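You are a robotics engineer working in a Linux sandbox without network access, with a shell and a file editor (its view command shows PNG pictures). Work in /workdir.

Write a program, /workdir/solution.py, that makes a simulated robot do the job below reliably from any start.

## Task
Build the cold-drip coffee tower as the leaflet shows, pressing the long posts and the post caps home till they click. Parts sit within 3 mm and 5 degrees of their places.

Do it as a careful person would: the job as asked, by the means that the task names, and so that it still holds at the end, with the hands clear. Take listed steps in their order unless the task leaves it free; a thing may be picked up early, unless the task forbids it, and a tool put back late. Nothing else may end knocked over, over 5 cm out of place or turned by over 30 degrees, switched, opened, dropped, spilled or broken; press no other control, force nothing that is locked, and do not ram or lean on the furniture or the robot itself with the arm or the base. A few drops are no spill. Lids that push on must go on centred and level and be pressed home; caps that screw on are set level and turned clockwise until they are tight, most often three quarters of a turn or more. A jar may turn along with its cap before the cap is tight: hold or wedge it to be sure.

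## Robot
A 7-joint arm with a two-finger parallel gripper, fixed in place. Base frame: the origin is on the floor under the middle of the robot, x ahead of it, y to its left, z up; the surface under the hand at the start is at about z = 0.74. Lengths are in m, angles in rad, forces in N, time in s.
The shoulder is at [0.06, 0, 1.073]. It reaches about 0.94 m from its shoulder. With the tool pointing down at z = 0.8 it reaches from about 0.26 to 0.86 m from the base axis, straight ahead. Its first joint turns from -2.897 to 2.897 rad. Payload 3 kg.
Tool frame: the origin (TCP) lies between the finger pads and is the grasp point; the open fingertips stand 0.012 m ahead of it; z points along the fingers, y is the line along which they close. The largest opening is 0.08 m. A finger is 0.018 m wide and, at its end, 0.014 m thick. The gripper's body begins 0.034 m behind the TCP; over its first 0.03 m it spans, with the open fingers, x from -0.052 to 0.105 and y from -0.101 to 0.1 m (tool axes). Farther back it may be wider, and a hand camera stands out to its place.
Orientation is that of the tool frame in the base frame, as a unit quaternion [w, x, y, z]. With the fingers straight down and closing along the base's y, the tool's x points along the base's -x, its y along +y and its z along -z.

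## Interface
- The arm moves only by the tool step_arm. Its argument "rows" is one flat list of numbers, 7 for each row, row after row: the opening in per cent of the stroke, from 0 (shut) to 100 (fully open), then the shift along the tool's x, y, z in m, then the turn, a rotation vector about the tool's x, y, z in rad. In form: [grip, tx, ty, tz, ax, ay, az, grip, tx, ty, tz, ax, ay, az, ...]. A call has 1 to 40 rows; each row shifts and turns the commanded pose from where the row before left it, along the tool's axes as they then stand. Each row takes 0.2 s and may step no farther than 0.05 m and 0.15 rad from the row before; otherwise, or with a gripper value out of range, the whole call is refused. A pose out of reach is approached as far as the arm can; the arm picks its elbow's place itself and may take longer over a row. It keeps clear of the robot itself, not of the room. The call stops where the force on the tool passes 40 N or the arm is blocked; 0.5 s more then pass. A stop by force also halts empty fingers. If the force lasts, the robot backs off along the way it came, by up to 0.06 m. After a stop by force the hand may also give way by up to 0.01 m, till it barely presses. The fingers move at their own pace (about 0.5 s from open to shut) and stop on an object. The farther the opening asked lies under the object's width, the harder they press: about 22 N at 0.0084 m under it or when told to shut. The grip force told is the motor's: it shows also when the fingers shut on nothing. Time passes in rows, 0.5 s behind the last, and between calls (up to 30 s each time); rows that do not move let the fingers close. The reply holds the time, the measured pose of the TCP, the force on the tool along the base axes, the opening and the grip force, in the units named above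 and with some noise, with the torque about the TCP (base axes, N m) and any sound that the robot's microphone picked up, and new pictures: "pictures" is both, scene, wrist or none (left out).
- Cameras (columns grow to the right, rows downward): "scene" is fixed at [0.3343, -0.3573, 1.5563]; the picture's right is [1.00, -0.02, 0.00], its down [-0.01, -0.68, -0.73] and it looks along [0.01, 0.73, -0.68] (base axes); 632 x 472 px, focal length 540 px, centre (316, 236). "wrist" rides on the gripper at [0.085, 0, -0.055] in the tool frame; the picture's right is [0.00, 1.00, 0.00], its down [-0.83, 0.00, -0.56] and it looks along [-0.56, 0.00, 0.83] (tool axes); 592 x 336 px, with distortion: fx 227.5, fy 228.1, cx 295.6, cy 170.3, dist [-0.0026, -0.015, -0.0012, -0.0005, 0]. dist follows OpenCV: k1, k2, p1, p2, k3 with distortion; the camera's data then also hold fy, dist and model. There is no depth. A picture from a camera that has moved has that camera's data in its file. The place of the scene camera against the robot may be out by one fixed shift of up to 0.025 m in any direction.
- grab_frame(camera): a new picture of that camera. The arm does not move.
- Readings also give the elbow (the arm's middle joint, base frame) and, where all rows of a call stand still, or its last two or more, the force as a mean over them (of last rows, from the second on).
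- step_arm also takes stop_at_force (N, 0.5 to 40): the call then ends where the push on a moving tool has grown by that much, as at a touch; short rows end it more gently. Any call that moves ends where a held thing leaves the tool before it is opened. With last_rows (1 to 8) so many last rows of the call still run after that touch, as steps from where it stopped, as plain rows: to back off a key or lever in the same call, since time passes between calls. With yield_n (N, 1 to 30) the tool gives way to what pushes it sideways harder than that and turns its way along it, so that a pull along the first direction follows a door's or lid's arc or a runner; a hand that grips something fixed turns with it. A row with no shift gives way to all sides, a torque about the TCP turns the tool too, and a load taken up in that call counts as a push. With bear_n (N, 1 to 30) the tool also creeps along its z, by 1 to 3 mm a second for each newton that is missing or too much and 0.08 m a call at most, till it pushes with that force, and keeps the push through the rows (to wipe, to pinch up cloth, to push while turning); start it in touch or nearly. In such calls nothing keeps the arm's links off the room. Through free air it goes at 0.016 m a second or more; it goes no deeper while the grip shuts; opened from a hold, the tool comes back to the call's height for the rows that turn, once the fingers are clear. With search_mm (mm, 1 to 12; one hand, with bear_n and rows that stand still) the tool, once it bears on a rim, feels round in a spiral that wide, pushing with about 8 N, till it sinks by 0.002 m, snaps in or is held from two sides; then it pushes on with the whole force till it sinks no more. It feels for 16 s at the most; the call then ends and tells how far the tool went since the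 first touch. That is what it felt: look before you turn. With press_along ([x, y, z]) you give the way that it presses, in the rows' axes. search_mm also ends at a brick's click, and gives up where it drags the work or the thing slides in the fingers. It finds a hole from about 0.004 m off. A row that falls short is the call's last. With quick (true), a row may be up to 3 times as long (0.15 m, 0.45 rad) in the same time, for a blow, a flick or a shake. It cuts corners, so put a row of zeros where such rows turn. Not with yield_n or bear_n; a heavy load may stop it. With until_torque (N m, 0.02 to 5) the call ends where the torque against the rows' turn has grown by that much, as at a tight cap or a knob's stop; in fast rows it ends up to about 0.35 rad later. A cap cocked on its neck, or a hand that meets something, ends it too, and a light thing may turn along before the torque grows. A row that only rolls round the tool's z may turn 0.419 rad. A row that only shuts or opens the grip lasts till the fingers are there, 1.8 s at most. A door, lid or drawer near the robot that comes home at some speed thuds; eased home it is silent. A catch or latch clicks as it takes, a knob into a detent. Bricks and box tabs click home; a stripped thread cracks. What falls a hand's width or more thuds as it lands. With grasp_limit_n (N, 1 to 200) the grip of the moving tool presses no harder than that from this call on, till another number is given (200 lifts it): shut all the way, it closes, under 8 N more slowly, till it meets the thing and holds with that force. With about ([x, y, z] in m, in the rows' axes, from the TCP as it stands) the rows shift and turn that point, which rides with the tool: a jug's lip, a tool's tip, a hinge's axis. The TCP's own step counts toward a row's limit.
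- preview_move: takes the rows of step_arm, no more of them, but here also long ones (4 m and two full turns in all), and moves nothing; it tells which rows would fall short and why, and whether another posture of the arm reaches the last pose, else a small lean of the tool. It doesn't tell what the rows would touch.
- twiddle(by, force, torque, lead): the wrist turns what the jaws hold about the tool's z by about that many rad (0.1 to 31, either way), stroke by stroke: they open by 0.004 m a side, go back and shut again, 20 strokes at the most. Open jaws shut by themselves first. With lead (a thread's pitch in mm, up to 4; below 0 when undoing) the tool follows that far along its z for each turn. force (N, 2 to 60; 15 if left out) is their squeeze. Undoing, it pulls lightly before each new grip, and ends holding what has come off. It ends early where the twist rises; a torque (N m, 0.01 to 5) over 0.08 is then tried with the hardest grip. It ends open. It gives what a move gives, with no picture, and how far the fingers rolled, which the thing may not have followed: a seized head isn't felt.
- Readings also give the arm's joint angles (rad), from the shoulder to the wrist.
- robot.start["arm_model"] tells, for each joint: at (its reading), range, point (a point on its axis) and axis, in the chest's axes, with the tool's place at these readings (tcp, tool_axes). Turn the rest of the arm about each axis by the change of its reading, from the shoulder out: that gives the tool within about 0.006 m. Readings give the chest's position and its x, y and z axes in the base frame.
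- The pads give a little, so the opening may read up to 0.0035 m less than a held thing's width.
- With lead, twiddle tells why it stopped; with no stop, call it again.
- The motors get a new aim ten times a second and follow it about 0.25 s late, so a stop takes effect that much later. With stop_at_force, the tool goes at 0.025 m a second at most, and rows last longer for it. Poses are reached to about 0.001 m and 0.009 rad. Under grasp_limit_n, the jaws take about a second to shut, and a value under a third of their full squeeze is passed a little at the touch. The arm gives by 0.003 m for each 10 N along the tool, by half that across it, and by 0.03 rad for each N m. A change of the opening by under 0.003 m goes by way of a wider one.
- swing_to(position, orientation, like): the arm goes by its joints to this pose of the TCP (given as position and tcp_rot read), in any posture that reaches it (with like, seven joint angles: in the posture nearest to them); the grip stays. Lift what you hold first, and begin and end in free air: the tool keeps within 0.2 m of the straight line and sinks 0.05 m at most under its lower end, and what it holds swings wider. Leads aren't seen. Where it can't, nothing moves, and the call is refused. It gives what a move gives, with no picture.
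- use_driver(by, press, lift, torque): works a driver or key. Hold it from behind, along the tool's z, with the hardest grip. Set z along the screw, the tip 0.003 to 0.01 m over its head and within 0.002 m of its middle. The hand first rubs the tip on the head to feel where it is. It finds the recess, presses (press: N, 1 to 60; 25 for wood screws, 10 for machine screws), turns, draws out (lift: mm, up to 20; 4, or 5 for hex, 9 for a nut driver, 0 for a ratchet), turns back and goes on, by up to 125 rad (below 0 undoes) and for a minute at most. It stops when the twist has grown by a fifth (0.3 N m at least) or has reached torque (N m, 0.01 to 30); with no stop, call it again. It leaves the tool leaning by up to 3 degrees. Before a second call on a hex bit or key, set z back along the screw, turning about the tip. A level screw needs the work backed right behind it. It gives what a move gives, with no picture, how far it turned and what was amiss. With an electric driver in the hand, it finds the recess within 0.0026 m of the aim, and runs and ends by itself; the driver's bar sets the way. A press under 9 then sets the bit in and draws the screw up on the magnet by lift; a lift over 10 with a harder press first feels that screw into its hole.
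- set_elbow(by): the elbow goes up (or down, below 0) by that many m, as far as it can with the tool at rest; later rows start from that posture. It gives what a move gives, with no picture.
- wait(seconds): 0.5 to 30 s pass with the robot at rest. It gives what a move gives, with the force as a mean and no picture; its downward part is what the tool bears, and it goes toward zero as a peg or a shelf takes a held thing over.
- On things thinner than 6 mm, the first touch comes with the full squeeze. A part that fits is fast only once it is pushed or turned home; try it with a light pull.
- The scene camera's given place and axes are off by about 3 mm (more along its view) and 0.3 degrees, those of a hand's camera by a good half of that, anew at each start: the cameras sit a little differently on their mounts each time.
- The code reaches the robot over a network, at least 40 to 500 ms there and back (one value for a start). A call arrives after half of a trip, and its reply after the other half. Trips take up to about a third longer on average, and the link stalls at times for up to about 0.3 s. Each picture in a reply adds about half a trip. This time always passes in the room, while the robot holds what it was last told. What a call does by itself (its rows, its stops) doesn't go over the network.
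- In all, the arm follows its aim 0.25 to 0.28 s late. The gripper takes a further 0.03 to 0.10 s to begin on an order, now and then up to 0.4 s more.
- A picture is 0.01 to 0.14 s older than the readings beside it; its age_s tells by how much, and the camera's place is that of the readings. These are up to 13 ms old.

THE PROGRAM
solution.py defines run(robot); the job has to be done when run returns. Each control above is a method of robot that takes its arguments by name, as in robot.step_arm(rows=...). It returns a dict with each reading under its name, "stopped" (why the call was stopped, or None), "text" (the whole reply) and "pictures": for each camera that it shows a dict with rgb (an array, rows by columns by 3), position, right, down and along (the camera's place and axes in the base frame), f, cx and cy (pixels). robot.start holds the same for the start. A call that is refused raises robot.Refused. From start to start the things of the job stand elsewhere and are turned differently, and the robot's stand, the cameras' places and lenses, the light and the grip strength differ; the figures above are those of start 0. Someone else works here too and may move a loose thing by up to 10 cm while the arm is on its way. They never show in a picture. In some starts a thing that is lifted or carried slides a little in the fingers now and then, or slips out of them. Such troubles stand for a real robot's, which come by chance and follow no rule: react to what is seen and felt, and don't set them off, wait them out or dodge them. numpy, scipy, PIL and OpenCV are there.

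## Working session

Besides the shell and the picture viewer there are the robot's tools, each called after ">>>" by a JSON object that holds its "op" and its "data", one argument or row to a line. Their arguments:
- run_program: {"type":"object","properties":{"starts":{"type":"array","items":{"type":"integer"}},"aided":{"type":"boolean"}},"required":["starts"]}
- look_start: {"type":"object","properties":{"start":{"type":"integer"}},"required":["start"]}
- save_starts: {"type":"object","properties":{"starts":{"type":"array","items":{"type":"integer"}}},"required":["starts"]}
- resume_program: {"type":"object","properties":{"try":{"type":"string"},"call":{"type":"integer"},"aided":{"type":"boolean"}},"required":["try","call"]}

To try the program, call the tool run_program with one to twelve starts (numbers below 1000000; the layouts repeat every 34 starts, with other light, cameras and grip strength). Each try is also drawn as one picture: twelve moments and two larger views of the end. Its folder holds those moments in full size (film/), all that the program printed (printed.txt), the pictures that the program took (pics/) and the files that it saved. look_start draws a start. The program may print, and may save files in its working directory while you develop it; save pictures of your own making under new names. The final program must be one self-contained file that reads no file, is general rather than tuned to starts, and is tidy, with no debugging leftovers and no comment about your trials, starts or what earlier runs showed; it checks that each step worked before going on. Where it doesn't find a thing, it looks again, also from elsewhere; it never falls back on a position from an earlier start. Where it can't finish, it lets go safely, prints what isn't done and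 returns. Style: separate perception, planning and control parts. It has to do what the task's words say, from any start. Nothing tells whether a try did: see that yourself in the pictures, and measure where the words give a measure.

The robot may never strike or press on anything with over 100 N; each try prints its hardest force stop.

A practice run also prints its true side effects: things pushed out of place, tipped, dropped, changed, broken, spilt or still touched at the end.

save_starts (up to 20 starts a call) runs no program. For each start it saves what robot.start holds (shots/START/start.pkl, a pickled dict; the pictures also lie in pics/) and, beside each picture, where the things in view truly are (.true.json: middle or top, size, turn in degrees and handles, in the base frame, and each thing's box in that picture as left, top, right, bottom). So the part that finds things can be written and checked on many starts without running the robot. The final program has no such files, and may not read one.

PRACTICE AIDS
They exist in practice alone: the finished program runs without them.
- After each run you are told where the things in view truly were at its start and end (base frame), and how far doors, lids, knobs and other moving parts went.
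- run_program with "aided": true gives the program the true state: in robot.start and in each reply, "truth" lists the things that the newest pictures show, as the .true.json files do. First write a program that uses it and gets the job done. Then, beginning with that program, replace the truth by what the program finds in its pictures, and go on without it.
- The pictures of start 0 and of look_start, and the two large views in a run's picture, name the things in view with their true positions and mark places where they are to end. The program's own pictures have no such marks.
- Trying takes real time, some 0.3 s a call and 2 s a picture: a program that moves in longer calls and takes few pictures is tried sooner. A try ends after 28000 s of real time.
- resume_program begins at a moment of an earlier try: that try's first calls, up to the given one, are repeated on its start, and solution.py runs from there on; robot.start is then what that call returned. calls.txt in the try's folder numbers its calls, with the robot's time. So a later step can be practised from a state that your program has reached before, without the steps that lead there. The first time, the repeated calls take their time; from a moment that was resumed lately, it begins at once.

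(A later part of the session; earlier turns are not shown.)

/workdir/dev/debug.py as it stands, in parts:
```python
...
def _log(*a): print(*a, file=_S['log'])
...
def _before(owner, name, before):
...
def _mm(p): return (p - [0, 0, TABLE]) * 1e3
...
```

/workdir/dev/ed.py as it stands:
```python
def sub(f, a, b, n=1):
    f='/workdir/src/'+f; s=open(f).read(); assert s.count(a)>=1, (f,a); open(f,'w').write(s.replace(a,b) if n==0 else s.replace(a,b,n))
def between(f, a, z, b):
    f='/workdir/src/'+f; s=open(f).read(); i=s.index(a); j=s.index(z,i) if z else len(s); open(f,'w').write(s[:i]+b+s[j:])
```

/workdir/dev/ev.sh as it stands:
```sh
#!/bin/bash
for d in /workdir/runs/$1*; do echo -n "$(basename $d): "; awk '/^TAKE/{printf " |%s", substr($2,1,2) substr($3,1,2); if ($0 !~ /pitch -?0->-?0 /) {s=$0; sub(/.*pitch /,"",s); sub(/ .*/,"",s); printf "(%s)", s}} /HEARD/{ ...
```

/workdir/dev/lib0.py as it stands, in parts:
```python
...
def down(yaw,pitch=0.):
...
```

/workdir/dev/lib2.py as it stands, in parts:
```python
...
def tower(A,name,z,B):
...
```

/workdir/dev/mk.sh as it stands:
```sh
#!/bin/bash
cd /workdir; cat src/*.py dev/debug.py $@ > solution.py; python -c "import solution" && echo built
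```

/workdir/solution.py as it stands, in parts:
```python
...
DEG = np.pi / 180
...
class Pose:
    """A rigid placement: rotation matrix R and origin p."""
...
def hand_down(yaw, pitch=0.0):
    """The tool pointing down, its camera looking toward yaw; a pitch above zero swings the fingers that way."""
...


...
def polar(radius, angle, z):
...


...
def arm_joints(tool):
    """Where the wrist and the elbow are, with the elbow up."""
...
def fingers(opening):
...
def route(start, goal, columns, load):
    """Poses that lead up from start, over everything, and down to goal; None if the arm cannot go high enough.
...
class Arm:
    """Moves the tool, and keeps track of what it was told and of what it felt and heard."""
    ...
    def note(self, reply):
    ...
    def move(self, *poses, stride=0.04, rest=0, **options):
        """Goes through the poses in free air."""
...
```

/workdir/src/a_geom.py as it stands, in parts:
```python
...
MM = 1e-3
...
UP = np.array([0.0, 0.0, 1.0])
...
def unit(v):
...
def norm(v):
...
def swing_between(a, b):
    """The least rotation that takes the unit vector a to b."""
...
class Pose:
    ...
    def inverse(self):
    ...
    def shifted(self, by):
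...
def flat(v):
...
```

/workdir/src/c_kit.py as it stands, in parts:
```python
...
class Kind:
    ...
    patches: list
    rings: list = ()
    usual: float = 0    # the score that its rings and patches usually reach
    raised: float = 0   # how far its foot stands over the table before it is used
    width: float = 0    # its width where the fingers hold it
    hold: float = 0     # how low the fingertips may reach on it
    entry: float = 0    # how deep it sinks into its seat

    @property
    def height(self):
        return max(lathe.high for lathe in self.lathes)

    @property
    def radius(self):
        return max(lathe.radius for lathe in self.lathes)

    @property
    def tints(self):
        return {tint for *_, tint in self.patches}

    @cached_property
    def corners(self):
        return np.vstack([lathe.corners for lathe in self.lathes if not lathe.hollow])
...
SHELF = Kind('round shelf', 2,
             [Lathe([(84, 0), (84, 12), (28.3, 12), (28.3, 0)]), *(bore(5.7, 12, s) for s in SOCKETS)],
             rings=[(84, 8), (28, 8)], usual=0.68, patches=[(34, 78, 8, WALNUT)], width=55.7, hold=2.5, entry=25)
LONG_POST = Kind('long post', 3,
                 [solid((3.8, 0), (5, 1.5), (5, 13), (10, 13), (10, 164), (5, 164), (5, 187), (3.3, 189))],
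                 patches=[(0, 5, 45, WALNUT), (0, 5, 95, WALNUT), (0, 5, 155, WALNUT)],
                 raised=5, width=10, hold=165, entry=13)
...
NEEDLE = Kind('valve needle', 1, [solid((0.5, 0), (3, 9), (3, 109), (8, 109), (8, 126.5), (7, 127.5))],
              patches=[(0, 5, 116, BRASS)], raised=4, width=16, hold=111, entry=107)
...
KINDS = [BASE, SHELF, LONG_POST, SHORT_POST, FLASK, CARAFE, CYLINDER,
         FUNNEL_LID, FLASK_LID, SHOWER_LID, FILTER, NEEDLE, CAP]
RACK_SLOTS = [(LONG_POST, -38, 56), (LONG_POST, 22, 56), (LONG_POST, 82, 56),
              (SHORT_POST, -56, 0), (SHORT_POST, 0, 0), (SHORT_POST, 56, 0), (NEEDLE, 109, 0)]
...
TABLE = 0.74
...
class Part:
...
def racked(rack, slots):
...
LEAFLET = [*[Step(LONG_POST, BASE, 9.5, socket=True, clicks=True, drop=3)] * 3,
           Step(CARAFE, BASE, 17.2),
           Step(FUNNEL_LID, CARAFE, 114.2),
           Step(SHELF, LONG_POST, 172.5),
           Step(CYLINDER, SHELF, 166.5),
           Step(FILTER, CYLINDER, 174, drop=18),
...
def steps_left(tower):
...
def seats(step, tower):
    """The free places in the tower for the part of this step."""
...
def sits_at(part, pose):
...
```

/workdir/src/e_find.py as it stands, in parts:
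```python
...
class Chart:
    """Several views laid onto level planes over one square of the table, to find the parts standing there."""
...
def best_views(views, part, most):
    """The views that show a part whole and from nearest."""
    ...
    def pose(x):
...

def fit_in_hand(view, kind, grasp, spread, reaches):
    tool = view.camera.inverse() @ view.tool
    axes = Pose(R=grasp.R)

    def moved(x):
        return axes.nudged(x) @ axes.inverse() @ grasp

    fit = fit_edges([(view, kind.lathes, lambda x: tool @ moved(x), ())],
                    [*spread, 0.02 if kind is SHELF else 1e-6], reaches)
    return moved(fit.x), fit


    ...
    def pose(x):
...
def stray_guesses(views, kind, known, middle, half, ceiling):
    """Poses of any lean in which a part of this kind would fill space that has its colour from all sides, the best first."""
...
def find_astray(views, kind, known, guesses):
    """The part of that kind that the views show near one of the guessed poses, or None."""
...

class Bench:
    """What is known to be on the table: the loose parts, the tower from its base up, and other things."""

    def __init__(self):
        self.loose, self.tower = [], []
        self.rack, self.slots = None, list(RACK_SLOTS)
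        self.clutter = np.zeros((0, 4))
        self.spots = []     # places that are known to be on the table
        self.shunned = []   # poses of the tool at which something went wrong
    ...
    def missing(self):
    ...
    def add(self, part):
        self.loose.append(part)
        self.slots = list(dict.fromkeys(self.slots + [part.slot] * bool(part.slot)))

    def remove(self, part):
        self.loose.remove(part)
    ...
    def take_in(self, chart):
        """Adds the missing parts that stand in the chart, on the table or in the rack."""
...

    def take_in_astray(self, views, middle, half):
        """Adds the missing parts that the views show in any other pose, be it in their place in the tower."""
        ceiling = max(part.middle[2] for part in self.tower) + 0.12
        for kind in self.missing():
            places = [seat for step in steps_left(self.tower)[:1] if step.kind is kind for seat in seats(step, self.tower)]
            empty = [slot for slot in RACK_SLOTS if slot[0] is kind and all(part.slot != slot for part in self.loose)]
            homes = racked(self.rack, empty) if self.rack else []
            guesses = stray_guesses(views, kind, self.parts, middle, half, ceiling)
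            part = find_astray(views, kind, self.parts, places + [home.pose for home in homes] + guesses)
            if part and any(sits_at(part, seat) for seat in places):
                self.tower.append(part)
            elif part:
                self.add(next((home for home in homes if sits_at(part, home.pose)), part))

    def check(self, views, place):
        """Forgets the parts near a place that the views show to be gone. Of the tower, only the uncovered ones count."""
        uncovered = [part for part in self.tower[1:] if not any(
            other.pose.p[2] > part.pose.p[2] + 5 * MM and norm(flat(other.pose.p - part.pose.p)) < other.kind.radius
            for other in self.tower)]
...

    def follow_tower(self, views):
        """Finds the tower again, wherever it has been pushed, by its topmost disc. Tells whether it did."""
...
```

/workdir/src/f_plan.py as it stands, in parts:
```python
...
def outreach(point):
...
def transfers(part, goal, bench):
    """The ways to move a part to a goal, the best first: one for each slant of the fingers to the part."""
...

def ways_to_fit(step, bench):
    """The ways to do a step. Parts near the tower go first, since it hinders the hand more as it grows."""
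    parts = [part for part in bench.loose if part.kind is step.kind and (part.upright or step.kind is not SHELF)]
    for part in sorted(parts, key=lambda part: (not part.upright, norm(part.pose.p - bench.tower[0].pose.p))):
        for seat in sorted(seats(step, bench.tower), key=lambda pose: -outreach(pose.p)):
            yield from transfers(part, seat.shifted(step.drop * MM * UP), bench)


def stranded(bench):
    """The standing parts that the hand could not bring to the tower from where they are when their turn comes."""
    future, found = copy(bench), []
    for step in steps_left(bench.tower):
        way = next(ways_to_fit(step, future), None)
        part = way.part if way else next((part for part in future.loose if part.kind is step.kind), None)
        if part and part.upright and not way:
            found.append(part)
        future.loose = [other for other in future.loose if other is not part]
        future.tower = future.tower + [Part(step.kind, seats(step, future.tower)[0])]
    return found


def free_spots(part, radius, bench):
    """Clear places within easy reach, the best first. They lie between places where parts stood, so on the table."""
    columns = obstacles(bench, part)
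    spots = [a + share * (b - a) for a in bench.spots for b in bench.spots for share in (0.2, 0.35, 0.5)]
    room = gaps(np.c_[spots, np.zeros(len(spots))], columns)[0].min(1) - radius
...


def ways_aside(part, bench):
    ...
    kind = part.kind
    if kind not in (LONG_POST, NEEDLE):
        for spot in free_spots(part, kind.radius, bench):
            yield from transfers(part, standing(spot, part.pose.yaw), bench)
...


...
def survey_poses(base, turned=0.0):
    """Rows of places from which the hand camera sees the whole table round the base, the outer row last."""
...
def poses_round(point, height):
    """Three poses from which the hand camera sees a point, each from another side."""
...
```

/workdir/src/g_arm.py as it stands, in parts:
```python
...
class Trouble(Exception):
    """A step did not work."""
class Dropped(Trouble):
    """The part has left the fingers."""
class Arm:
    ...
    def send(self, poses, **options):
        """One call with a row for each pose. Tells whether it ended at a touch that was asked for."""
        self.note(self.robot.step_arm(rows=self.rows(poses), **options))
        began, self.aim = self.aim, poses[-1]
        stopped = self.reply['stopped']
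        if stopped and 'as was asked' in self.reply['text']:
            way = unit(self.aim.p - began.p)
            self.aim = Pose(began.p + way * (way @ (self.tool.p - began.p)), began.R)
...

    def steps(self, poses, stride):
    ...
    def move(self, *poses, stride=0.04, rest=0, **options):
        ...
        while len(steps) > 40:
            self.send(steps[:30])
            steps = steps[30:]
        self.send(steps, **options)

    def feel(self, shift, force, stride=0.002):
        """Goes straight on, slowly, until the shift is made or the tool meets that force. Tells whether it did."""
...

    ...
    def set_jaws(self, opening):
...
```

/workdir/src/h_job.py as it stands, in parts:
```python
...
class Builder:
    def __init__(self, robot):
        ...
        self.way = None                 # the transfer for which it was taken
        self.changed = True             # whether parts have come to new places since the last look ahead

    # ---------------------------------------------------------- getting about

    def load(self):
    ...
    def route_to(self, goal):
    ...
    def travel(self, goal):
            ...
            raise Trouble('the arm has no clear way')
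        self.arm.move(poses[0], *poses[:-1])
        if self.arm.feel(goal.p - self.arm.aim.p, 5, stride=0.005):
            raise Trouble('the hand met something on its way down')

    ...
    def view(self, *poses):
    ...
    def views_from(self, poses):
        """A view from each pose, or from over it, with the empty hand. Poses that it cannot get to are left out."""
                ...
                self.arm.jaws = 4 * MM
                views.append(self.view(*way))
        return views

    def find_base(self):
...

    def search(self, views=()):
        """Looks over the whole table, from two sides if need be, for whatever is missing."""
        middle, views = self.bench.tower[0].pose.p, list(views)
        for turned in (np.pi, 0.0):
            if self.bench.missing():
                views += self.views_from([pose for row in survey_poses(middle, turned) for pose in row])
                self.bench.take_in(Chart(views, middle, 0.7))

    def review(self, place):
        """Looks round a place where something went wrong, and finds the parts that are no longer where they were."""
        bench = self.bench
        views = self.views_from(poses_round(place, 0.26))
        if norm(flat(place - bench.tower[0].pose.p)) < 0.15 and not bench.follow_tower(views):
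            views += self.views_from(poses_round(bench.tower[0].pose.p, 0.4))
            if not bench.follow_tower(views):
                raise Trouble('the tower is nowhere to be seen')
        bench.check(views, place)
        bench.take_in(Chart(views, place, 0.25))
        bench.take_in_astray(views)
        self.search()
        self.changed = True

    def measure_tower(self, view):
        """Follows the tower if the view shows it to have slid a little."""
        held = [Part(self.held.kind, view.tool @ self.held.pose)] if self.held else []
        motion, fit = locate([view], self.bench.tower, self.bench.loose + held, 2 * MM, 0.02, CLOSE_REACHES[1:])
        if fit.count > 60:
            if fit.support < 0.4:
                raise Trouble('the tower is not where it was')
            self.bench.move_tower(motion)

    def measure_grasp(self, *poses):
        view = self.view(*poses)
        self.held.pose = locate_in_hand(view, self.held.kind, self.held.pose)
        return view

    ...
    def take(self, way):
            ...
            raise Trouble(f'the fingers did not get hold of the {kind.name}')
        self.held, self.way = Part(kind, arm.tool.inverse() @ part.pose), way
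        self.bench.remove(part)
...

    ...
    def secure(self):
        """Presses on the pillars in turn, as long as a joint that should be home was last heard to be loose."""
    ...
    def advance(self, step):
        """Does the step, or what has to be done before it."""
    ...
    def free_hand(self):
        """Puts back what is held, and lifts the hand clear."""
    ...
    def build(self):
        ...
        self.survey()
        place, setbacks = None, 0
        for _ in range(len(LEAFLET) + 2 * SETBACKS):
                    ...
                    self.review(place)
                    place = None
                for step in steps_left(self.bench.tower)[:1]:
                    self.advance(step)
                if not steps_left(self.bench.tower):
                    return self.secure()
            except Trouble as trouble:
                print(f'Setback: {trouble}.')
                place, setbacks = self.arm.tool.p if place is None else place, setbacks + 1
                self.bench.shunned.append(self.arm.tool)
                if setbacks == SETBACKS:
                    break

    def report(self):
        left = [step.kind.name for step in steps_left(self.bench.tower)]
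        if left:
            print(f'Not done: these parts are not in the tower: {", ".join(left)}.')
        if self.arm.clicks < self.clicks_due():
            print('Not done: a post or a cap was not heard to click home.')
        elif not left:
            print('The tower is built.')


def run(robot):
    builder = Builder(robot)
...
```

```bash
cd /workdir; dev/ev.sh 027; grep -n "STOP\|TAKE\|TROUBLE" runs/027_start46/log.txt | cut -c1-420 | head -30; ls runs/027_start46 | head -20; head -5 runs/027_start46/calls.txt | cut -c1-300
```

```text
027_start39:  |glca(20->20) |poca(10->10) |lopo p SNAP |lopo(10->10) p SNAP |lopo(20->20) p SNAP |glca |fuli |rosh |grcy |fidi |shli |shpo |shpo |shpo x |rosh |poca SNAP |poca SNAP |poca SNAP |wafl |flli(10->10) |vane(10->10) END cpu 80 s, t 1216, calls 470, tower 20, clicks 6
027_start41:  |poca |lopo p SNAP |lopo p SNAP |lopo p SNAP |glca |fuli |rosh POP |grcy |fidi |shli |shpo |shpo(-10->-10) |shpo |rosh |poca SNAP |poca(10->10) SNAP |poca SNAP p p p SNAP |wafl |flli(-34->-34) |vane END cpu 77 s, t 1068, calls 468, tower 20, clicks 6
027_start42:  |lopo p SNAP |lopo THUD <part slipped out of the fingers> |lopo p SNAP <long post is nowhere to be seen> <long post is nowhere to be seen> <long post is nowhere to be seen> <long post is nowhere to be seen> <long post is nowhere to be seen> <long post is nowhere to be seen> <arm was stopped (out of reach)> <long post is nowhere to be seen> <long post is nowhere to be seen> <long post is nowhere to be seen> <long post is nowhere to be seen> <long post is nowhere to be seen> <long post is nowhere to be seen> END cpu 250 s, t 1300, calls 438, tower 3, clicks 2
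027_start46:  |poca(20->20) |poca |lopo p SNAP |lopo p SNAP |lopo p SNAP |glca |fuli |rosh POP |grcy |fidi(10->10) SNAP |shli |shpo |shpo |shpo |rosh |poca <arm was stopped (out of reach)> |poca SNAP |poca(-20->-20) POP <arm was stopped (stopped in row 18: the arm was blocked (forearm on something outside); the commanded pose is now the measured one)> SNAP |poca(20->20) POP <arm was stopped (stopped in row 40: the arm was blocked (forearm on something outside); the commanded pose is now the measured one)> |poca(-20->-20) <arm was stopped (stopped in row 36: the arm was blocked (forearm on something outside); the commanded pose is now the measured one)> |poca(-20->-20) <arm was stopped (stopped in row 34: the arm was blocked (forearm on something outside); the commanded pose is now the measured one)> |poca(-20->-20) <arm was stopped (stopped in row 35: the arm was blocked (forearm on something outside); the commanded pose is now the measured one)> |poca(20->20) <arm was stopped (stopped in row 40: the arm was blocked (forearm on something outside); the commanded pose is now the measured one)> |poca(-20->-20) <arm was stopped (stopped in row 34: the arm was blocked (forearm on something outside); the commanded pose is now the measured one)> SNAP |poca(-20->-20) <arm was stopped (stopped in row 35: the arm was blocked (forearm on something outside); the commanded pose is now the measured one)> |poca(20->20) POP <arm was stopped (stopped in row 40: the arm was blocked (forearm on something outside); the commanded pose is now the measured one)> |poca(-20->-20) SNAP <arm was stopped (stopped in row 36: the arm was blocked (forearm on something outside); the commanded pose is now the measured one)> |poca(-20->-20) POP <arm was stopped (stopped in row 36: the arm was blocked (forearm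 on something outside); the commanded pose is now the measured one)> SNAP |poca(-20->-20) <arm was stopped (stopped in row 36: the arm was blocked (forearm on something outside); the commanded pose is now the measured one)> POP |poca(-20->-20) <arm was stopped (stopped in row 35: the arm was blocked (forearm on something outside); the commanded pose is now the measured one)> END cpu 173 s, t 1453, calls 468, tower 15, clicks 3
027_start47:  |lopo p SNAP |lopo THUD <part slipped out of the fingers> |lopo x p SNAP <long post is nowhere to be seen> <long post is nowhere to be seen> <long post is nowhere to be seen> <long post is nowhere to be seen> <long post is nowhere to be seen> <long post is nowhere to be seen> <long post is nowhere to be seen> <long post is nowhere to be seen> <long post is nowhere to be seen> <long post is nowhere to be seen> <long post is nowhere to be seen> <long post is nowhere to be seen> <long post is nowhere to be seen> END cpu 218 s, t 2242, calls 825, tower 3, clicks 2
027_start49:  |fuli |poca(-10->-10) |lopo p SNAP |lopo p SNAP |lopo p SNAP |glca |fuli |rosh POP x |grcy |fidi |shli(10->10) |shpo |shpo |shpo |rosh |poca(-42->-42) SNAP |poca(-34->-34) SNAP |poca(10->10) SNAP p p p p p p p p p p p p p p p p SNAP POP p p |wafl |flli |vane SNAP END cpu 84 s, t 1258, calls 580, tower 20, clicks 6
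027_start59:  |fuli |lopo p SNAP |lopo p SNAP |lopo p SNAP |glca |fuli |rosh |grcy |fidi |shli |shpo(10->10) |shpo |shpo <part slipped out of the fingers> <short post is nowhere to be seen> <short post is nowhere to be seen> <short post is nowhere to be seen> <short post is nowhere to be seen> <short post is nowhere to be seen> <short post is nowhere to be seen> <short post is nowhere to be seen> <short post is nowhere to be seen> <short post is nowhere to be seen> <short post is nowhere to be seen> <short post is nowhere to be seen> <short post is nowhere to be seen> <short post is nowhere to be seen> END cpu 151 s, t 2553, calls 1000, tower 12, clicks 3
027_start65:  |lopo p SNAP |lopo p SNAP |lopo p SNAP |glca |fuli |rosh |grcy(34->34) |fidi |shli |shpo(-10->-10) |shpo |shpo |rosh |poca(10->10) SNAP |poca(-34->-34) SNAP |poca SNAP |wafl |flli(20->20) |vane END cpu 75 s, t 1072, calls 460, tower 20, clicks 6
5:TAKE post cap call 40 t 91 at [418.7 482.7   0. ] lean 0 pitch 20->20 turn 167->165 side 0 cost 9.9 goal [622.1 391.6   0. ] lean 0
14:TAKE post cap call 54 t 158 at [429.3 557.6   0. ] lean 0 pitch 0->0 turn -6->-16 side 0 cost 1.2 goal [ 99.1 629.4   0. ] lean 0
23:TAKE long post call 69 t 196 at [532.2 343.4   5. ] lean 0 pitch 0->0 turn -50->0 side 0 cost 1.5 goal [377.5 449.5  12.5] lean 0
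41:TAKE long post call 94 t 246 at [575.4 301.7   5. ] lean 0 pitch 0->0 turn -44->-9 side 0 cost 1.5 goal [267.2 420.4  12.5] lean 0
59:TAKE long post call 119 t 294 at [618.6 260.    5. ] lean 0 pitch 0->0 turn 1->35 side 0 cost 1.3 goal [348.  339.2  12.5] lean 0
78:TAKE glass carafe call 142 t 345 at [426.4 201.5   0. ] lean 0 pitch 0->0 turn 1->-11 side 0 cost 22.0 goal [330.8 402.8  18.7] lean 0
92:TAKE funnel lid call 159 t 384 at [177.2 365.7   0. ] lean 0 pitch 0->0 turn -32->109 side 0 cost 18.4 goal [330.2 401.6 115.7] lean 0
106:TAKE round shelf call 177 t 426 at [227.9 572.9   0. ] lean 0 pitch 0->0 turn -29->-18 side 1 cost 1.2 goal [331.2 403.  174. ] lean 0
120:TAKE grounds cylinder call 197 t 472 at [731.6 342.5   0. ] lean 0 pitch 0->0 turn 3->19 side 0 cost 0.3 goal [330.5 403.  168. ] lean 0
134:TAKE filter disc call 214 t 511 at [ 64.9 813.3   0. ] lean 0 pitch 10->10 turn 0->-1 side 0 cost 4.6 goal [330.8 402.5 192. ] lean 0
149:TAKE shower lid call 232 t 558 at [ 58.4 542.7   0. ] lean 0 pitch 0->0 turn 10->-1 side 0 cost 2.2 goal [330.4 402.3 236. ] lean 0
163:TAKE short post call 251 t 600 at [480.4 315.6  18. ] lean 0 pitch 0->0 turn 79->0 side 0 cost 1.1 goal [377.3 450.  185.7] lean 0
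177:TAKE short post call 268 t 638 at [520.7 276.7  18. ] lean 0 pitch 0->0 turn -55->1 side 0 cost 1.1 goal [266.9 419.6 185.7] lean 0
191:TAKE short post call 286 t 681 at [561.  237.8  18. ] lean 0 pitch 0->0 turn -59->35 side 0 cost 1.1 goal [348.  339.1 185.7] lean 0
205:TAKE round shelf call 305 t 726 at [-29.8 685.9   0. ] lean 0 pitch 0->0 turn -56->16 side -1 cost 0.4 goal [330.8 402.4 291.3] lean 0
218:TAKE post cap call 324 t 777 at [338.5 134.1   0. ] lean 0 pitch 0->0 turn 4->-10 side 0 cost 6.4 goal [378.  449.5 301.5] lean 0
223:      STOP call 333 ['position: [0.3388, 0.1353, 1.0311]', 'contact_force: [0.1, 0.5, -0.7]', 'grip_width: 0.0195', 'gripper_force: 27.2', 'joint angles: [2.854, 0.942, -2.424, 2.801, 0.599, 1.21, -0.574]', "out of reach, approached as far as the arm can: row 7 (row 7: the arm would meet the robot's body; short by 0.028 m and 0.0 rad)", "joints allow a turn about the tool's z of: [0.0, -2.967]"]
224:  TROUBLE ('the arm was stopped (out of reach)',) call 333
232:TAKE post cap call 347 t 850 at [337.6 134.    0. ] lean 0 pitch 0->0 turn 4->-10 side 0 cost 6.4 goal [378.  449.5 301.5] lean 0
247:TAKE post cap call 366 t 900 at [622.4 391.4   0. ] lean 0 pitch -20->-20 turn -65->-38 side 0 cost 15.6 goal [267.5 419.8 301.5] lean 0
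249:      STOP call 369 ['position: [0.6229, 0.3924, 0.8502]', 'contact_force: [0.9, -0.1, 0.0]', 'grip_width: 0.0383', 'gripper_force: 0.2', 'joint angles: [1.325, 1.412, -1.396, 1.381, 1.553, 1.737, 0.49]', "joints allow a turn about the tool's z of: [1.571, -4.014]", 'the forearm leant on something, up to 43 N', 'heard: pop', 'hardest press of base, trunk or arm so far: 41 N', 'stops so far: 1', 'stopped in row 18
250:  TROUBLE ('the arm was stopped (stopped in row 18: the arm was blocked (forearm on something outside); the commanded pose is now the measured one)',) call 369
255:TAKE post cap call 375 t 941 at [622.7 389.2   0. ] lean 0 pitch 20->20 turn 115->-38 side 0 cost 15.9 goal [267.5 419.8 301.5] lean 0
257:      STOP call 377 ['position: [0.626, 0.3915, 0.8145]', 'contact_force: [0.4, -0.3, 0.1]', 'grip_width: 0.0375', 'gripper_force: 0.0', 'joint angles: [1.244, 1.265, -1.127, 1.368, 1.342, 1.518, -2.639]', "joints allow a turn about the tool's z of: [4.712, -1.047]", 'the forearm leant on something, up to 60 N', 'heard: pop', 'hardest press of base, trunk or arm so far: 59 N', 'stops so far: 2', 'stopped in row 4
258:  TROUBLE ('the arm was stopped (stopped in row 40: the arm was blocked (forearm on something outside); the commanded pose is now the measured one)',) call 377
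262:TAKE post cap call 383 t 981 at [622.5 389.1   0. ] lean 0 pitch -20->-20 turn -65->-38 side 0 cost 16.0 goal [267.5 419.8 301.5] lean 0
263:      STOP call 385 ['position: [0.6239, 0.3909, 0.8359]', 'contact_force: [-0.4, 0.4, -0.6]', 'grip_width: 0.0381', 'gripper_force: 0.0', 'joint angles: [1.312, 1.381, -1.328, 1.384, 1.51, 1.672, 0.489]', "joints allow a turn about the tool's z of: [1.571, -4.189]", 'the forearm leant on something, up to 38 N', 'hardest press of base, trunk or arm so far: 59 N', 'stops so far: 3', 'stopped in row 36: the arm was
264:  TROUBLE ('the arm was stopped (stopped in row 36: the arm was blocked (forearm on something outside); the commanded pose is now the measured one)',) call 385
268:TAKE post cap call 391 t 1026 at [622.6 389.3   0. ] lean 0 pitch -20->-20 turn -45->-38 side 0 cost 16.8 goal [267.5 419.8 301.5] lean 0
269:      STOP call 393 ['position: [0.624, 0.3919, 0.8483]', 'contact_force: [-0.3, 0.3, 0.2]', 'grip_width: 0.0383', 'gripper_force: 0.1', 'joint angles: [1.267, 1.403, -1.361, 1.257, 1.428, 1.763, 0.222]', "joints allow a turn about the tool's z of: [1.745, -3.84]", 'the forearm leant on something, up to 44 N', 'hardest press of base, trunk or arm so far: 59 N', 'stops so far: 4', 'stopped in row 34: the arm was b
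calls.txt
film
film.png
log.txt
pics
printed.txt
solution.py
state_end.pkl
v000.pkl
v001.pkl
v002.pkl
v003.pkl
v004.pkl
v005.pkl
v006.pkl
v007.pkl
v008.pkl
v009.pkl
v010.pkl
v011.pkl
1 2.7 s step_arm
2 5.6 s step_arm
3 6.6 s step_arm
4 10.1 s step_arm
5 11.1 s step_arm
```

```bash
cd /workdir; python - <<'E'
import pickle
s=pickle.load(open('shots/0/start.pkl','rb'))
print(s.keys()); print(s['arm_model']); print(s['text'])
E
```

```text
dict_keys(['stopped', 'text', 't', 'position', 'tcp_rot', 'contact_force', 'torque', 'grip_width', 'gripper_force', 'joint angles', 'elbow', 'chest position', 'chest axes', 'pictures', 'arm_model'])
{'at': [1.23971, -0.09721, 0.31468, 2.119, 0.03334, 1.11561, 1.53816], 'range': [[-2.86234, 2.86234], [-1.72788, 1.72788], [-2.86234, 2.86234], [0.10472, 3.03687], [-2.86234, 2.86234], [-0.57596, 3.12414], [-3.64774, 2.07694]], 'point': [[0.06, 0.0, 0.0], [0.06, 0.0, 0.0], [0.05, -0.029, 0.3145], [0.0513, 0.0531, 0.3221], [0.061, 0.4341, 0.2273], [0.061, 0.4341, 0.2273], [0.0638, 0.5221, 0.1203]], 'axis': [[0.0, 0.0, 1.0], [-0.9457, 0.3251, 0.0], [-0.0316, -0.0918, 0.9953], [-0.9994, 0.0179, -0.03], [0.0293, 0.8976, -0.4398], [-0.9995, 0.0326, 0.0], [0.0, -0.0002, -1.0]], 'slides': [False, False, False, False, False, False, False], 'tcp': [0.0638, 0.5221, 0.0203], 'tool_axes': [[-1.0, 0.0, 0.0], [0.0, 1.0, -0.0002], [0.0, -0.0002, -1.0]]}
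t: 0.0
position: [0.0637, 0.5219, 1.0932]
tcp_rot: [0.0, 0.0, 1.0, 0.0]
contact_force: [-0.1, -0.3, -0.3]
torque: [-0.03, 0.02, 0.0]
grip_width: 0.0802
gripper_force: 0.1
joint angles: [1.239, -0.098, 0.314, 2.119, 0.033, 1.115, 1.538]
elbow: [0.0504, 0.0521, 1.3967]
chest position: [-0.0001, 0.0001, 1.0731]
chest axes: [[1.0, 0.0, 0.0], [0.0, 1.0, 0.0], [0.0, 0.0, 1.0]]
```

```bash
cd /workdir; cat > dev/x_elbow.py <<'E'

def run(robot):
    np.set_printoptions(precision=2, suppress=True)
    arm = Arm(robot)
    def show(tag):
        r = arm.reply; e = np.array(r['elbow']); w, m = arm_joints(arm.tool)
        print(tag, 't %.1f' % r['t'], np.array(r['joint angles']), 'elbow off', (e - m) * 1e3, 'tool off', (arm.tool.p - arm.aim.p) * 1e3)
    def go(r, az, z, turn=0, pitch=0):
        g = Pose(polar(r, az * DEG, z), hand_down((az + turn) * DEG, pitch * DEG))
        try: arm.move(*route(arm.aim, g, np.array([[9, 9, 0, .01]]), fingers(.08)))
        except Trouble as t: print('TROUBLE', t, arm.reply['text'][-300:])
        show(f'go {r} {az} {z} {turn} {pitch}')
    def up(by):
        try: arm.note(robot.set_elbow(by=by)); show(f'elbow {by}'); print('   ', arm.reply['text'].splitlines()[-1])
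        except robot.Refused as e: print('refused', e)
    show('start')
    up(.2)
    for a in [(.5, 60, 1.1), (.31, 26, 1.0), (.31, 26, 1.12), (.5, 57, 1.12, -10), (.68, 35, 1.02, -60, -20), (.35, 110, 1.02, 100), (.3, 60, 1.1, 170, 20), (.6, 20, 1.02, 0, 40), (.33, 70, 1.05, -90, -30), (.6, 100, 1.05, 30)]: go(*a)
    up(.2)
    up(-.1)
    for a in [(.31, 26, 1.0), (.31, 26, 1.12), (.5, 57, 1.12, -10), (.68, 35, 1.02, -60, -20)]: go(*a)
    up(.3)
    up(.3)
    for a in [(.31, 26, 1.0), (.31, 26, 1.12)]: go(*a)
    up(-.1); up(.3)
    for a in [(.5, 57, 1.12, -10), (.68, 35, 1.02, -60, -20)]: go(*a)
E
cat src/*.py dev/x_elbow.py > solution.py
```

```text
(no output)
```

>>> {"op": "run_program", "data": {
  "starts": [46]
}}

```text
start 46: the program ran to its end; ended at 96 s after 27 calls; force stops 0; side effects: none; picture: runs/028_start46/film.png
truly, at the start (base frame, m): tower base middle [0.332, 0.403, 0.751], turned -45.0 degrees; short post middle [0.482, 0.316, 0.822], turned -44.0 degrees; short post middle [0.522, 0.277, 0.822], turned -44.0 degrees; short post middle [0.563, 0.238, 0.822], turned -44.0 degrees; round shelf middle [0.23, 0.573, 0.746], turned -40.0 degrees; round shelf middle [-0.028, 0.686, 0.746], turned -71.0 degrees; glass carafe middle [0.428, 0.202, 0.792], turned -110.0 degrees; funnel lid middle [0.179, 0.366, 0.75], turned 68.0 degrees; grounds cylinder middle [0.733, 0.343, 0.777], turned -63.0 degrees; filter disc middle [0.067, 0.813, 0.769], turned 154.0 degrees; shower lid middle [0.06, 0.543, 0.749], turned -45.0 degrees; water flask middle [0.573, 0.093, 0.792], turned -151.0 degrees; flask lid middle [0.173, 0.711, 0.75], turned 127.0 degrees; valve needle middle [0.601, 0.201, 0.807], turned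 -44.0 degrees; long post middle [0.534, 0.344, 0.839], turned -44.0 degrees; post cap middle [0.42, 0.483, 0.751], turned 130.0 degrees
truly, at the end (base frame, m): tower base middle [0.332, 0.403, 0.751], turned -45.0 degrees; short post middle [0.482, 0.316, 0.822], turned -44.0 degrees; short post middle [0.522, 0.277, 0.822], turned -44.0 degrees; short post middle [0.563, 0.238, 0.822], turned -44.0 degrees; round shelf middle [0.23, 0.573, 0.746], turned -40.0 degrees; round shelf middle [-0.028, 0.686, 0.746], turned -71.0 degrees; glass carafe middle [0.428, 0.202, 0.792], turned -110.0 degrees; funnel lid middle [0.179, 0.366, 0.75], turned 68.0 degrees; grounds cylinder middle [0.733, 0.343, 0.777], turned -63.0 degrees; filter disc middle [0.067, 0.813, 0.769], turned 154.0 degrees; shower lid middle [0.06, 0.543, 0.749], turned -45.0 degrees; water flask middle [0.573, 0.093, 0.792], turned -151.0 degrees; flask lid middle [0.173, 0.711, 0.75], turned 127.0 degrees; valve needle middle [0.601, 0.201, 0.807], turned -44.0 degrees; long post middle [0.534, 0.344, 0.839], turned -44.0 degrees; post cap middle [0.42, 0.483, 0.751], turned 130.0 degrees
.33 70 1.05 -90 -30 t 48.8 [ 1.15 -0.61 -0.17  2.72  0.45  1.18  1.16] elbow off [ 33.29 -27.82  -2.47] tool off [-0.17  0.7   2.2 ]
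go 0.6 100 1.05 30 0 t 56.1 [ 1.54  0.18  0.21  1.89 -0.04  1.08 -0.49] elbow off [ 8.16 -0.53 -0.69] tool off [-0.51  1.32  1.6 ]
elbow 0.2 t 57.1 [ 1.54  0.18  0.21  1.89 -0.04  1.08 -0.49] elbow off [ 8.1  -0.42 -0.75] tool off [-0.31  1.22  1.6 ]
    chest axes: [[1.0, 0.0, 0.0], [0.0, 1.0, 0.0], [0.0, 0.0, 1.0]]
elbow -0.1 t 59.9 [ 0.55  0.89  1.56  1.82 -0.91  1.41  0.04] elbow off [193.88  64.28 -98.34] tool off [1.09 2.32 1.7 ]
    chest axes: [[1.0, -0.0001, -0.0001], [0.0001, 1.0, -0.0001], [0.0001, 0.0001, 1.0]]
go 0.31 26 1.0 0 0 t 66.0 [-1.52  1.4   2.07  2.79 -1.05  1.58  0.86] elbow off [ 211.84 -241.81 -202.72] tool off [-1.53  0.2   0.2 ]
go 0.31 26 1.12 0 0 t 67.9 [-1.44  1.34  2.34  2.56 -0.79  1.76  0.84] elbow off [ 251.31 -210.07 -154.95] tool off [-0.33  1.3   1.1 ]
go 0.5 57 1.12 -10 0 t 71.4 [-0.59  0.84  1.93  2.08 -0.78  1.48  0.77] elbow off [208.91 -77.42 -92.32] tool off [-0.62  1.26  0.8 ]
go 0.68 35 1.02 -60 -20 t 75.3 [-0.21  0.99  1.23  1.31 -0.57  1.52  1.35] elbow off [  77.21 -104.48  -67.63] tool off [-0.42  1.57  0.5 ]
elbow 0.3 t 77.5 [0.36 0.6  0.24 1.33 0.16 1.41 0.97] elbow off [  8.96 -16.15  -1.2 ] tool off [-0.22  1.87  0.6 ]
    chest axes: [[1.0, 0.0, 0.0], [0.0, 1.0, 0.0], [0.0, 0.0, 1.0]]
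elbow 0.3 t 78.5 [0.36 0.6  0.24 1.33 0.16 1.41 0.97] elbow off [  8.77 -16.34  -0.9 ] tool off [-0.22  1.77  0.1 ]
    chest axes: [[1.0, 0.0, 0.0], [0.0, 1.0, 0.0], [0.0, 0.0, 1.0]]
go 0.31 26 1.0 0 0 t 82.8 [ 0.33 -0.69  0.14  2.89  0.11  0.94 -0.08] elbow off [-11.14  24.65   1.1 ] tool off [-0.83  1.1   1.2 ]
go 0.31 26 1.12 0 0 t 84.7 [ 0.34 -0.8   0.09  2.64  0.07  1.3  -0.07] elbow off [-14.29  26.14  -0.48] tool off [0.87 0.7  0.5 ]
elbow -0.1 t 87.0 [ 1.5  -1.16 -0.74  2.59 -0.67  1.59  0.69] elbow off [ 190.24 -193.29  -99.04] tool off [1.27 0.8  0.3 ]
    chest axes: [[1.0, 0.0001, -0.0001], [-0.0001, 1.0, 0.0001], [0.0001, -0.0001, 1.0]]
elbow 0.3 t 88.9 [ 0.7  -0.81 -0.2   2.64 -0.15  1.31  0.15] elbow off [ 27.38 -49.81  -2.05] tool off [0.77 1.5  0.4 ]
    chest axes: [[1.0, 0.0, 0.0], [0.0, 1.0, 0.0], [0.0, 0.0, 1.0]]
go 0.5 57 1.12 -10 0 t 92.5 [ 0.95 -0.17  0.05  2.13  0.01  1.18  0.17] elbow off [-1.93  2.5   1.64] tool off [0.18 1.26 0.9 ]
go 0.68 35 1.02 -60 -20 t 96.3 [ 0.66  0.6  -0.17  1.33  0.38  1.45  0.84] elbow off [-10.44  16.64  -1.28] tool off [0.08 0.47 0.2 ]
```

```bash
cd /workdir; head -14 runs/028_start46/printed.txt
```

```text
start t 0.0 [ 0.42 -0.51  0.03  2.69  0.02  0.97  0.43] elbow off [-3.36  5.17  1.01] tool off [0. 0. 0.]
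elbow 0.2 t 1.0 [ 0.42 -0.51  0.03  2.69  0.02  0.97  0.43] elbow off [-3.41  5.17  1.  ] tool off [0.  0.1 0. ]
    chest axes: [[1.0, 0.0, 0.0], [0.0, 1.0, 0.0], [0.0, 0.0, 1.0]]
go 0.5 60 1.1 0 0 t 4.7 [ 0.76 -0.17  0.27  2.18  0.05  1.13 -0.04] elbow off [-11.49   8.8   -0.22] tool off [ 0.2   0.89 -0.3 ]
go 0.31 26 1.0 0 0 t 8.6 [ 0.47 -0.68 -0.02  2.89 -0.01  0.93  0.01] elbow off [ 3.23 -4.76 -1.92] tool off [ 0.27 -0.3   0.7 ]
go 0.31 26 1.12 0 0 t 10.5 [ 0.48 -0.81 -0.02  2.65 -0.02  1.3   0.02] elbow off [ 3.82 -4.37 -1.9 ] tool off [-0.53 -0.7   0.1 ]
go 0.5 57 1.12 -10 0 t 14.0 [ 0.69 -0.18  0.28  2.14  0.05  1.18  0.14] elbow off [-12.92   7.74   0.49] tool off [-0.62 -0.24  0.1 ]
go 0.68 35 1.02 -60 -20 t 17.9 [0.46 0.59 0.09 1.34 0.24 1.42 0.93] elbow off [ 4.35 -5.9   2.15] tool off [-0.12  0.77  1.2 ]
go 0.35 110 1.02 100 0 t 29.2 [ 2.03 -0.56 -0.11  2.75 -0.07  0.95 -1.69] elbow off [17.6   3.93  0.55] tool off [-0.09  0.41  1.3 ]
go 0.3 60 1.1 170 20 t 33.2 [ 1.88 -0.77 -0.71  2.48 -0.29  1.62 -2.58] elbow off [154.22 -68.36 -40.89] tool off [1.1  1.09 1.3 ]
go 0.6 20 1.02 0 40 t 43.8 [ 0.7   0.08 -0.3   2.42  0.29 -0.05 -0.23] elbow off [-3.57 13.04 -1.18] tool off [-0.02  2.29  1.2 ]
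go 0.33 70 1.05 -90 -30 t 48.8 [ 1.15 -0.61 -0.17  2.72  0.45  1.18  1.16] elbow off [ 33.29 -27.82  -2.47] tool off [-0.17  0.7   2.2 ]
go 0.6 100 1.05 30 0 t 56.1 [ 1.54  0.18  0.21  1.89 -0.04  1.08 -0.49] elbow off [ 8.16 -0.53 -0.69] tool off [-0.51  1.32  1.6 ]
elbow 0.2 t 57.1 [ 1.54  0.18  0.21  1.89 -0.04  1.08 -0.49] elbow off [ 8.1  -0.42 -0.75] tool off [-0.31  1.22  1.6 ]
```

```bash
cd /workdir; python - <<'E'
exec(open('dev/ed.py').read())
# ---- perception
between('e_find.py', "    def take_in_astray(", "    def check(", '''    def homes(self, kind):
        """Parts of this kind as they would stand in the empty slots of the rack."""
        empty = [slot for slot in RACK_SLOTS if slot[0] is kind and all(part.slot != slot for part in self.loose)]
        return racked(self.rack, empty) if self.rack else []

    def open_seats(self, kind):
        return [seat for step in steps_left(self.tower)[:1] if step.kind is kind for seat in seats(step, self.tower)]

    def stray(self, views, kind, middle, half):
        """A missing part of this kind that the views show in any pose, or None."""
        ceiling = max(part.middle[2] for part in self.tower) + 0.12
        guesses = stray_guesses(views, kind, self.parts, middle, half, ceiling)
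        return find_astray(views, kind, self.parts, self.open_seats(kind) + [home.pose for home in self.homes(kind)] + guesses)

    def take_back(self, part):
        """Adds a part that was astray: to the tower or the rack if it has fallen into a place there."""
        if any(sits_at(part, seat) for seat in self.open_seats(part.kind)):
            self.tower.append(part)
        else:
            self.add(next((home for home in self.homes(part.kind) if sits_at(part, home.pose)), part))

''')
sub('e_find.py', "class Bench:", '''def poses_near(pose):
    return [pose.shifted(shift * 3.5 * MM) for shift in np.vstack([0 * UP, np.eye(3), -np.eye(3)])]


class Bench:''')
sub('e_find.py', '''        self.loose.append(part)
        self.slots = list(dict.fromkeys(self.slots + [part.slot] * bool(part.slot)))
''', '''        self.loose.append(part)
        if part.slot and part.slot not in self.slots:
            self.slots.append(part.slot)
''')
sub('e_find.py', "def fit_in_hand(", '''def squared_up(kind, grasp):
    """A round part's pose in the tool's axes once the fingers have closed on it: midway between them, and along them."""
    if kind is SHELF:
        return grasp
    held_at = grasp(UP * grasp.inverse().p[2])
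    turn = swing_between(grasp.axis, unit(grasp.axis * [1, 0, 1]))
    return Pose(held_at * [1, 0, 1] + turn @ (grasp.p - held_at), turn @ grasp.R)


def fit_in_hand(''')
# ---- kit
sub('c_kit.py', '''    @property
    def tints(self):''', '''    @property
    def stands(self):
        """Whether it can stand on the table by itself."""
        return self.corners[0, 0] > 8 * MM

    @property
    def tints(self):''')
# ---- planning
between('f_plan.py', "def ways_to_fit(", "def free_spots(", '''def ways_to_fit(step, bench):
    """The ways to do a step.

    A fallen part that cannot be stood on the table goes first, then those near the tower, which hinders more as it grows.
    """
    parts = [part for part in bench.loose if part.kind is step.kind and (part.upright or not step.kind.stands)]
    for part in sorted(parts, key=lambda part: (part.upright, norm(part.pose.p - bench.tower[0].pose.p))):
        for seat in sorted(seats(step, bench.tower), key=lambda pose: -outreach(pose.p)):
            yield from transfers(part, seat.shifted(step.drop * MM * UP), bench)


def stranded(bench):
    """The parts that the hand could not bring to the tower from where they are when their turn comes."""
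    future, found = copy(bench), []
    for step in steps_left(bench.tower):
        way = next(ways_to_fit(step, future), None)
        part = way.part if way else next((part for part in future.loose if part.kind is step.kind), None)
        if part and not way:
            found.append(part)
        future.loose = [other for other in future.loose if other is not part]
        future.tower = future.tower + [Part(step.kind, seats(step, future.tower)[0])]
    return sorted(found, key=lambda part: part.upright)


''')
sub('f_plan.py', "    if kind not in (LONG_POST, NEEDLE):\n", "    if kind.stands:\n")
# ---- control
sub('g_arm.py', '''        self.note(self.robot.step_arm(rows=self.rows(poses), **options))
''', '''        try:
            self.note(self.robot.step_arm(rows=self.rows(poses), **options))
        except self.robot.Refused as refusal:
            raise Trouble(f'the arm refused a move ({refusal})') from refusal
''')
sub('g_arm.py', '''    def feel(self''', '''    def raise_elbow(self):
        """Turns of the wrist make the elbow swing aside and down. This brings it back to where the plans take it to be."""
        if self.reply['elbow'][2] < arm_joints(self.tool)[1][2] - 6 * MM:
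            self.note(self.robot.set_elbow(by=0.3))

    def feel(self''')
sub('g_arm.py', '''            self.send(steps[:30])
''', '''            self.send(steps[:30])
            self.raise_elbow()
''')
# ---- job
sub('h_job.py', '''        self.arm.move(poses[0], *poses[:-1])
''', '''        self.arm.move(poses[0], *poses[:-1])
        self.arm.raise_elbow()
''')
sub('h_job.py', '''                views.append(self.view(*way))
''', '''                views.append(self.view(*way))
                self.arm.raise_elbow()
''')
between('h_job.py', "    def search(", "    def measure_tower(", '''    def search(self, views=()):
        """Looks over the whole table, from two sides if need be, for whatever is missing."""
        middle, views = self.bench.tower[0].pose.p, list(views)
        for turned in (np.pi, 0.0):
            if self.bench.missing():
                aside = 0.4 * np.sin(self.setbacks)
                views += self.views_from([pose for row in survey_poses(middle, turned + aside) for pose in row])
                self.bench.take_in(Chart(views, middle, 0.7))
        self.find_strays(views, middle, 0.7)

    def find_strays(self, views, middle, half):
        """Seeks the missing parts in any pose, and goes to have a close look at each that the views suggest."""
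        for kind in self.bench.missing():
            part = self.bench.stray(views, kind, middle, half)
            if part:
                closer = self.views_from(poses_round(part.middle, part.middle[2] - TABLE + 0.17))
                part = find_astray(closer + best_views(views, part, 2), kind, self.bench.parts, poses_near(part.pose))
            if part:
                self.bench.take_back(part)

    def review(self, place):
        """Looks round a place where something went wrong, and finds the parts that are no longer where they were."""
        bench = self.bench
        views = self.views_from(poses_round(place, 0.26))
        if norm(flat(place - bench.tower[0].pose.p)) < 0.15 and not bench.follow_tower(views):
            views += self.views_from(poses_round(bench.tower[0].pose.p, 0.4))
            if not bench.follow_tower(views):
                raise Trouble('the tower is nowhere to be seen')
        bench.check(views, place)
        bench.take_in(Chart(views, place, 0.25))
        self.find_strays(views, place, 0.25)
        self.search()
        self.changed = True

''')
sub('h_job.py', "Part(kind, arm.tool.inverse() @ part.pose), way", "Part(kind, squared_up(kind, arm.tool.inverse() @ part.pose)), way")
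sub('h_job.py', '''        self.changed = True             # whether parts have come to new places since the last look ahead
''', '''        self.changed = True             # whether parts have come to new places since the last look ahead
        self.setbacks = 0
''')
between('h_job.py', "        place, setbacks = None, 0", "    def report(", '''        place = None
        for _ in range(len(LEAFLET) + 2 * SETBACKS):
            try:
                if place is not None:
                    self.free_hand()
                    self.review(place)
                    place = None
                for step in steps_left(self.bench.tower)[:1]:
                    self.advance(step)
                if not steps_left(self.bench.tower):
                    return self.secure()
            except Trouble as trouble:
                print(f'Setback: {trouble}.')
                place = self.arm.tool.p if place is None else place
                self.setbacks += 1
                if isinstance(trouble, Dropped):
                    self.held = None
                else:
                    self.bench.shunned.append(self.arm.tool)
                if self.setbacks == SETBACKS:
                    break

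''')
E
cat >> dev/debug.py <<'E'
def _re(arm):
    j = arm.reply['joint angles']; d = (arm_joints(arm.tool)[1][2] - arm.reply['elbow'][2]) * 1e3
    if d > 6 or abs(j[2]) > 1.2: _log('    elbow low %.0f' % d, np.array(j))
_before(Arm, 'raise_elbow', _re)
E
cat > dev/drop.py <<'E'

# ---- forced drops (development only)
import os as _os, re as _rx, json as _js
_start = int(_rx.findall(r'start(\d+)', _os.getcwd())[-1])
_plan = _js.load(open('/workdir/dev/drops.json')).get(str(_start), {})
_drops, _stop, _count = [tuple(d) for d in _plan.get('drops', [])], _plan.get('stop'), {}
class _Done(Exception): pass
_take0, _travel0, _advance0 = Builder.take, Builder.travel, Builder.advance
def _take(b, way):
    _count[way.part.kind.name] = _count.get(way.part.kind.name, 0) + 1
    _take0(b, way)
def _travel(b, goal):
    hit = [d for d in _drops if b.held and d[0] == b.held.kind.name and d[1] == _count[d[0]]]
    if hit:
        _drops.remove(hit[0]); poses = b.route_to(goal); steps = b.arm.steps(poses[:-1], 0.04)
        k = max(int(hit[0][2] * len(steps)), 0)
        if k > 3: b.arm.move(*steps[:k - 3])
        rows = b.arm.rows(steps[max(k - 3, 0):k + 3])
        for i in range(7 * min(k, 2), len(rows), 7): rows[i] = min(100, (b.held.kind.width + 12) / .8)
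        b.arm.note(b.arm.robot.step_arm(rows=rows)); b.arm.aim = b.arm.tool
        b.arm.set_jaws(0); _log('  FORCED DROP', hit[0], _mm(b.arm.tool.p))
        raise Dropped('the part slipped out of the fingers')
    _travel0(b, goal)
def _advance(b, step):
    if _stop and len(b.bench.tower) >= _stop: raise _Done()
    _advance0(b, step)
Builder.take, Builder.travel, Builder.advance = _take, _travel, _advance
_build0 = Builder.build
def _build(b):
    try: _build0(b)
    except _Done: pass
Builder.build = _build
SETBACKS = _plan.get('setbacks', 6)
E
cat > dev/drops.json <<'E'
{"70":{"drops":[["long post",1,0.0]],"stop":4},
 "71":{"drops":[["long post",1,0.5]],"stop":4},
 "72":{"drops":[["long post",2,0.95]],"stop":4},
 "73":{"drops":[["long post",3,0.7]],"stop":4}}
E
dev/mk.sh dev/drop.py; python -c "
import os; os.chdir('/workdir'); exec(open('dev/P.py').read()); print([(k.name,k.stands) for k in KINDS])"; grep -rn "getcwd\|cwd" dev/*.py | head -3
```

```text
[('tower base', np.True_), ('round shelf', np.True_), ('long post', np.False_), ('short post', np.True_), ('water flask', np.True_), ('glass carafe', np.True_), ('grounds cylinder', np.True_), ('funnel lid', np.True_), ('flask lid', np.True_), ('shower lid', np.True_), ('filter disc', np.True_), ('valve needle', np.False_), ('post cap', np.True_)]
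dev/drop.py:4:_start = int(_rx.findall(r'start(\d+)', _os.getcwd())[-1])Traceback (most recent call last):
  File "<string>", line 1, in <module>
    import solution
  File "/workdir/solution.py", line 1925, in <module>
    _start = int(_rx.findall(r'start(\d+)', _os.getcwd())[-1])
                 ~~~~~~~~~~~~~~~~~~~~~~~~~~~~~~~~~~~~~~~~^^^^
IndexError: list index out of range
```

```bash
cd /workdir; python - <<'E'
s=open('dev/drop.py').read()
s=s.replace("_start = int(_rx.findall(r'start(\\d+)', _os.getcwd())[-1])","_start = int((_rx.findall(r'start(\\d+)', _os.getcwd()) or [-1])[-1])")
s+='''_run1 = run
def run(robot):
    if not _plan: return print('no plan', _os.getcwd())
    _run1(robot)
'''
open('dev/drop.py','w').write(s)
E
dev/mk.sh dev/drop.py
```

```text
built
```

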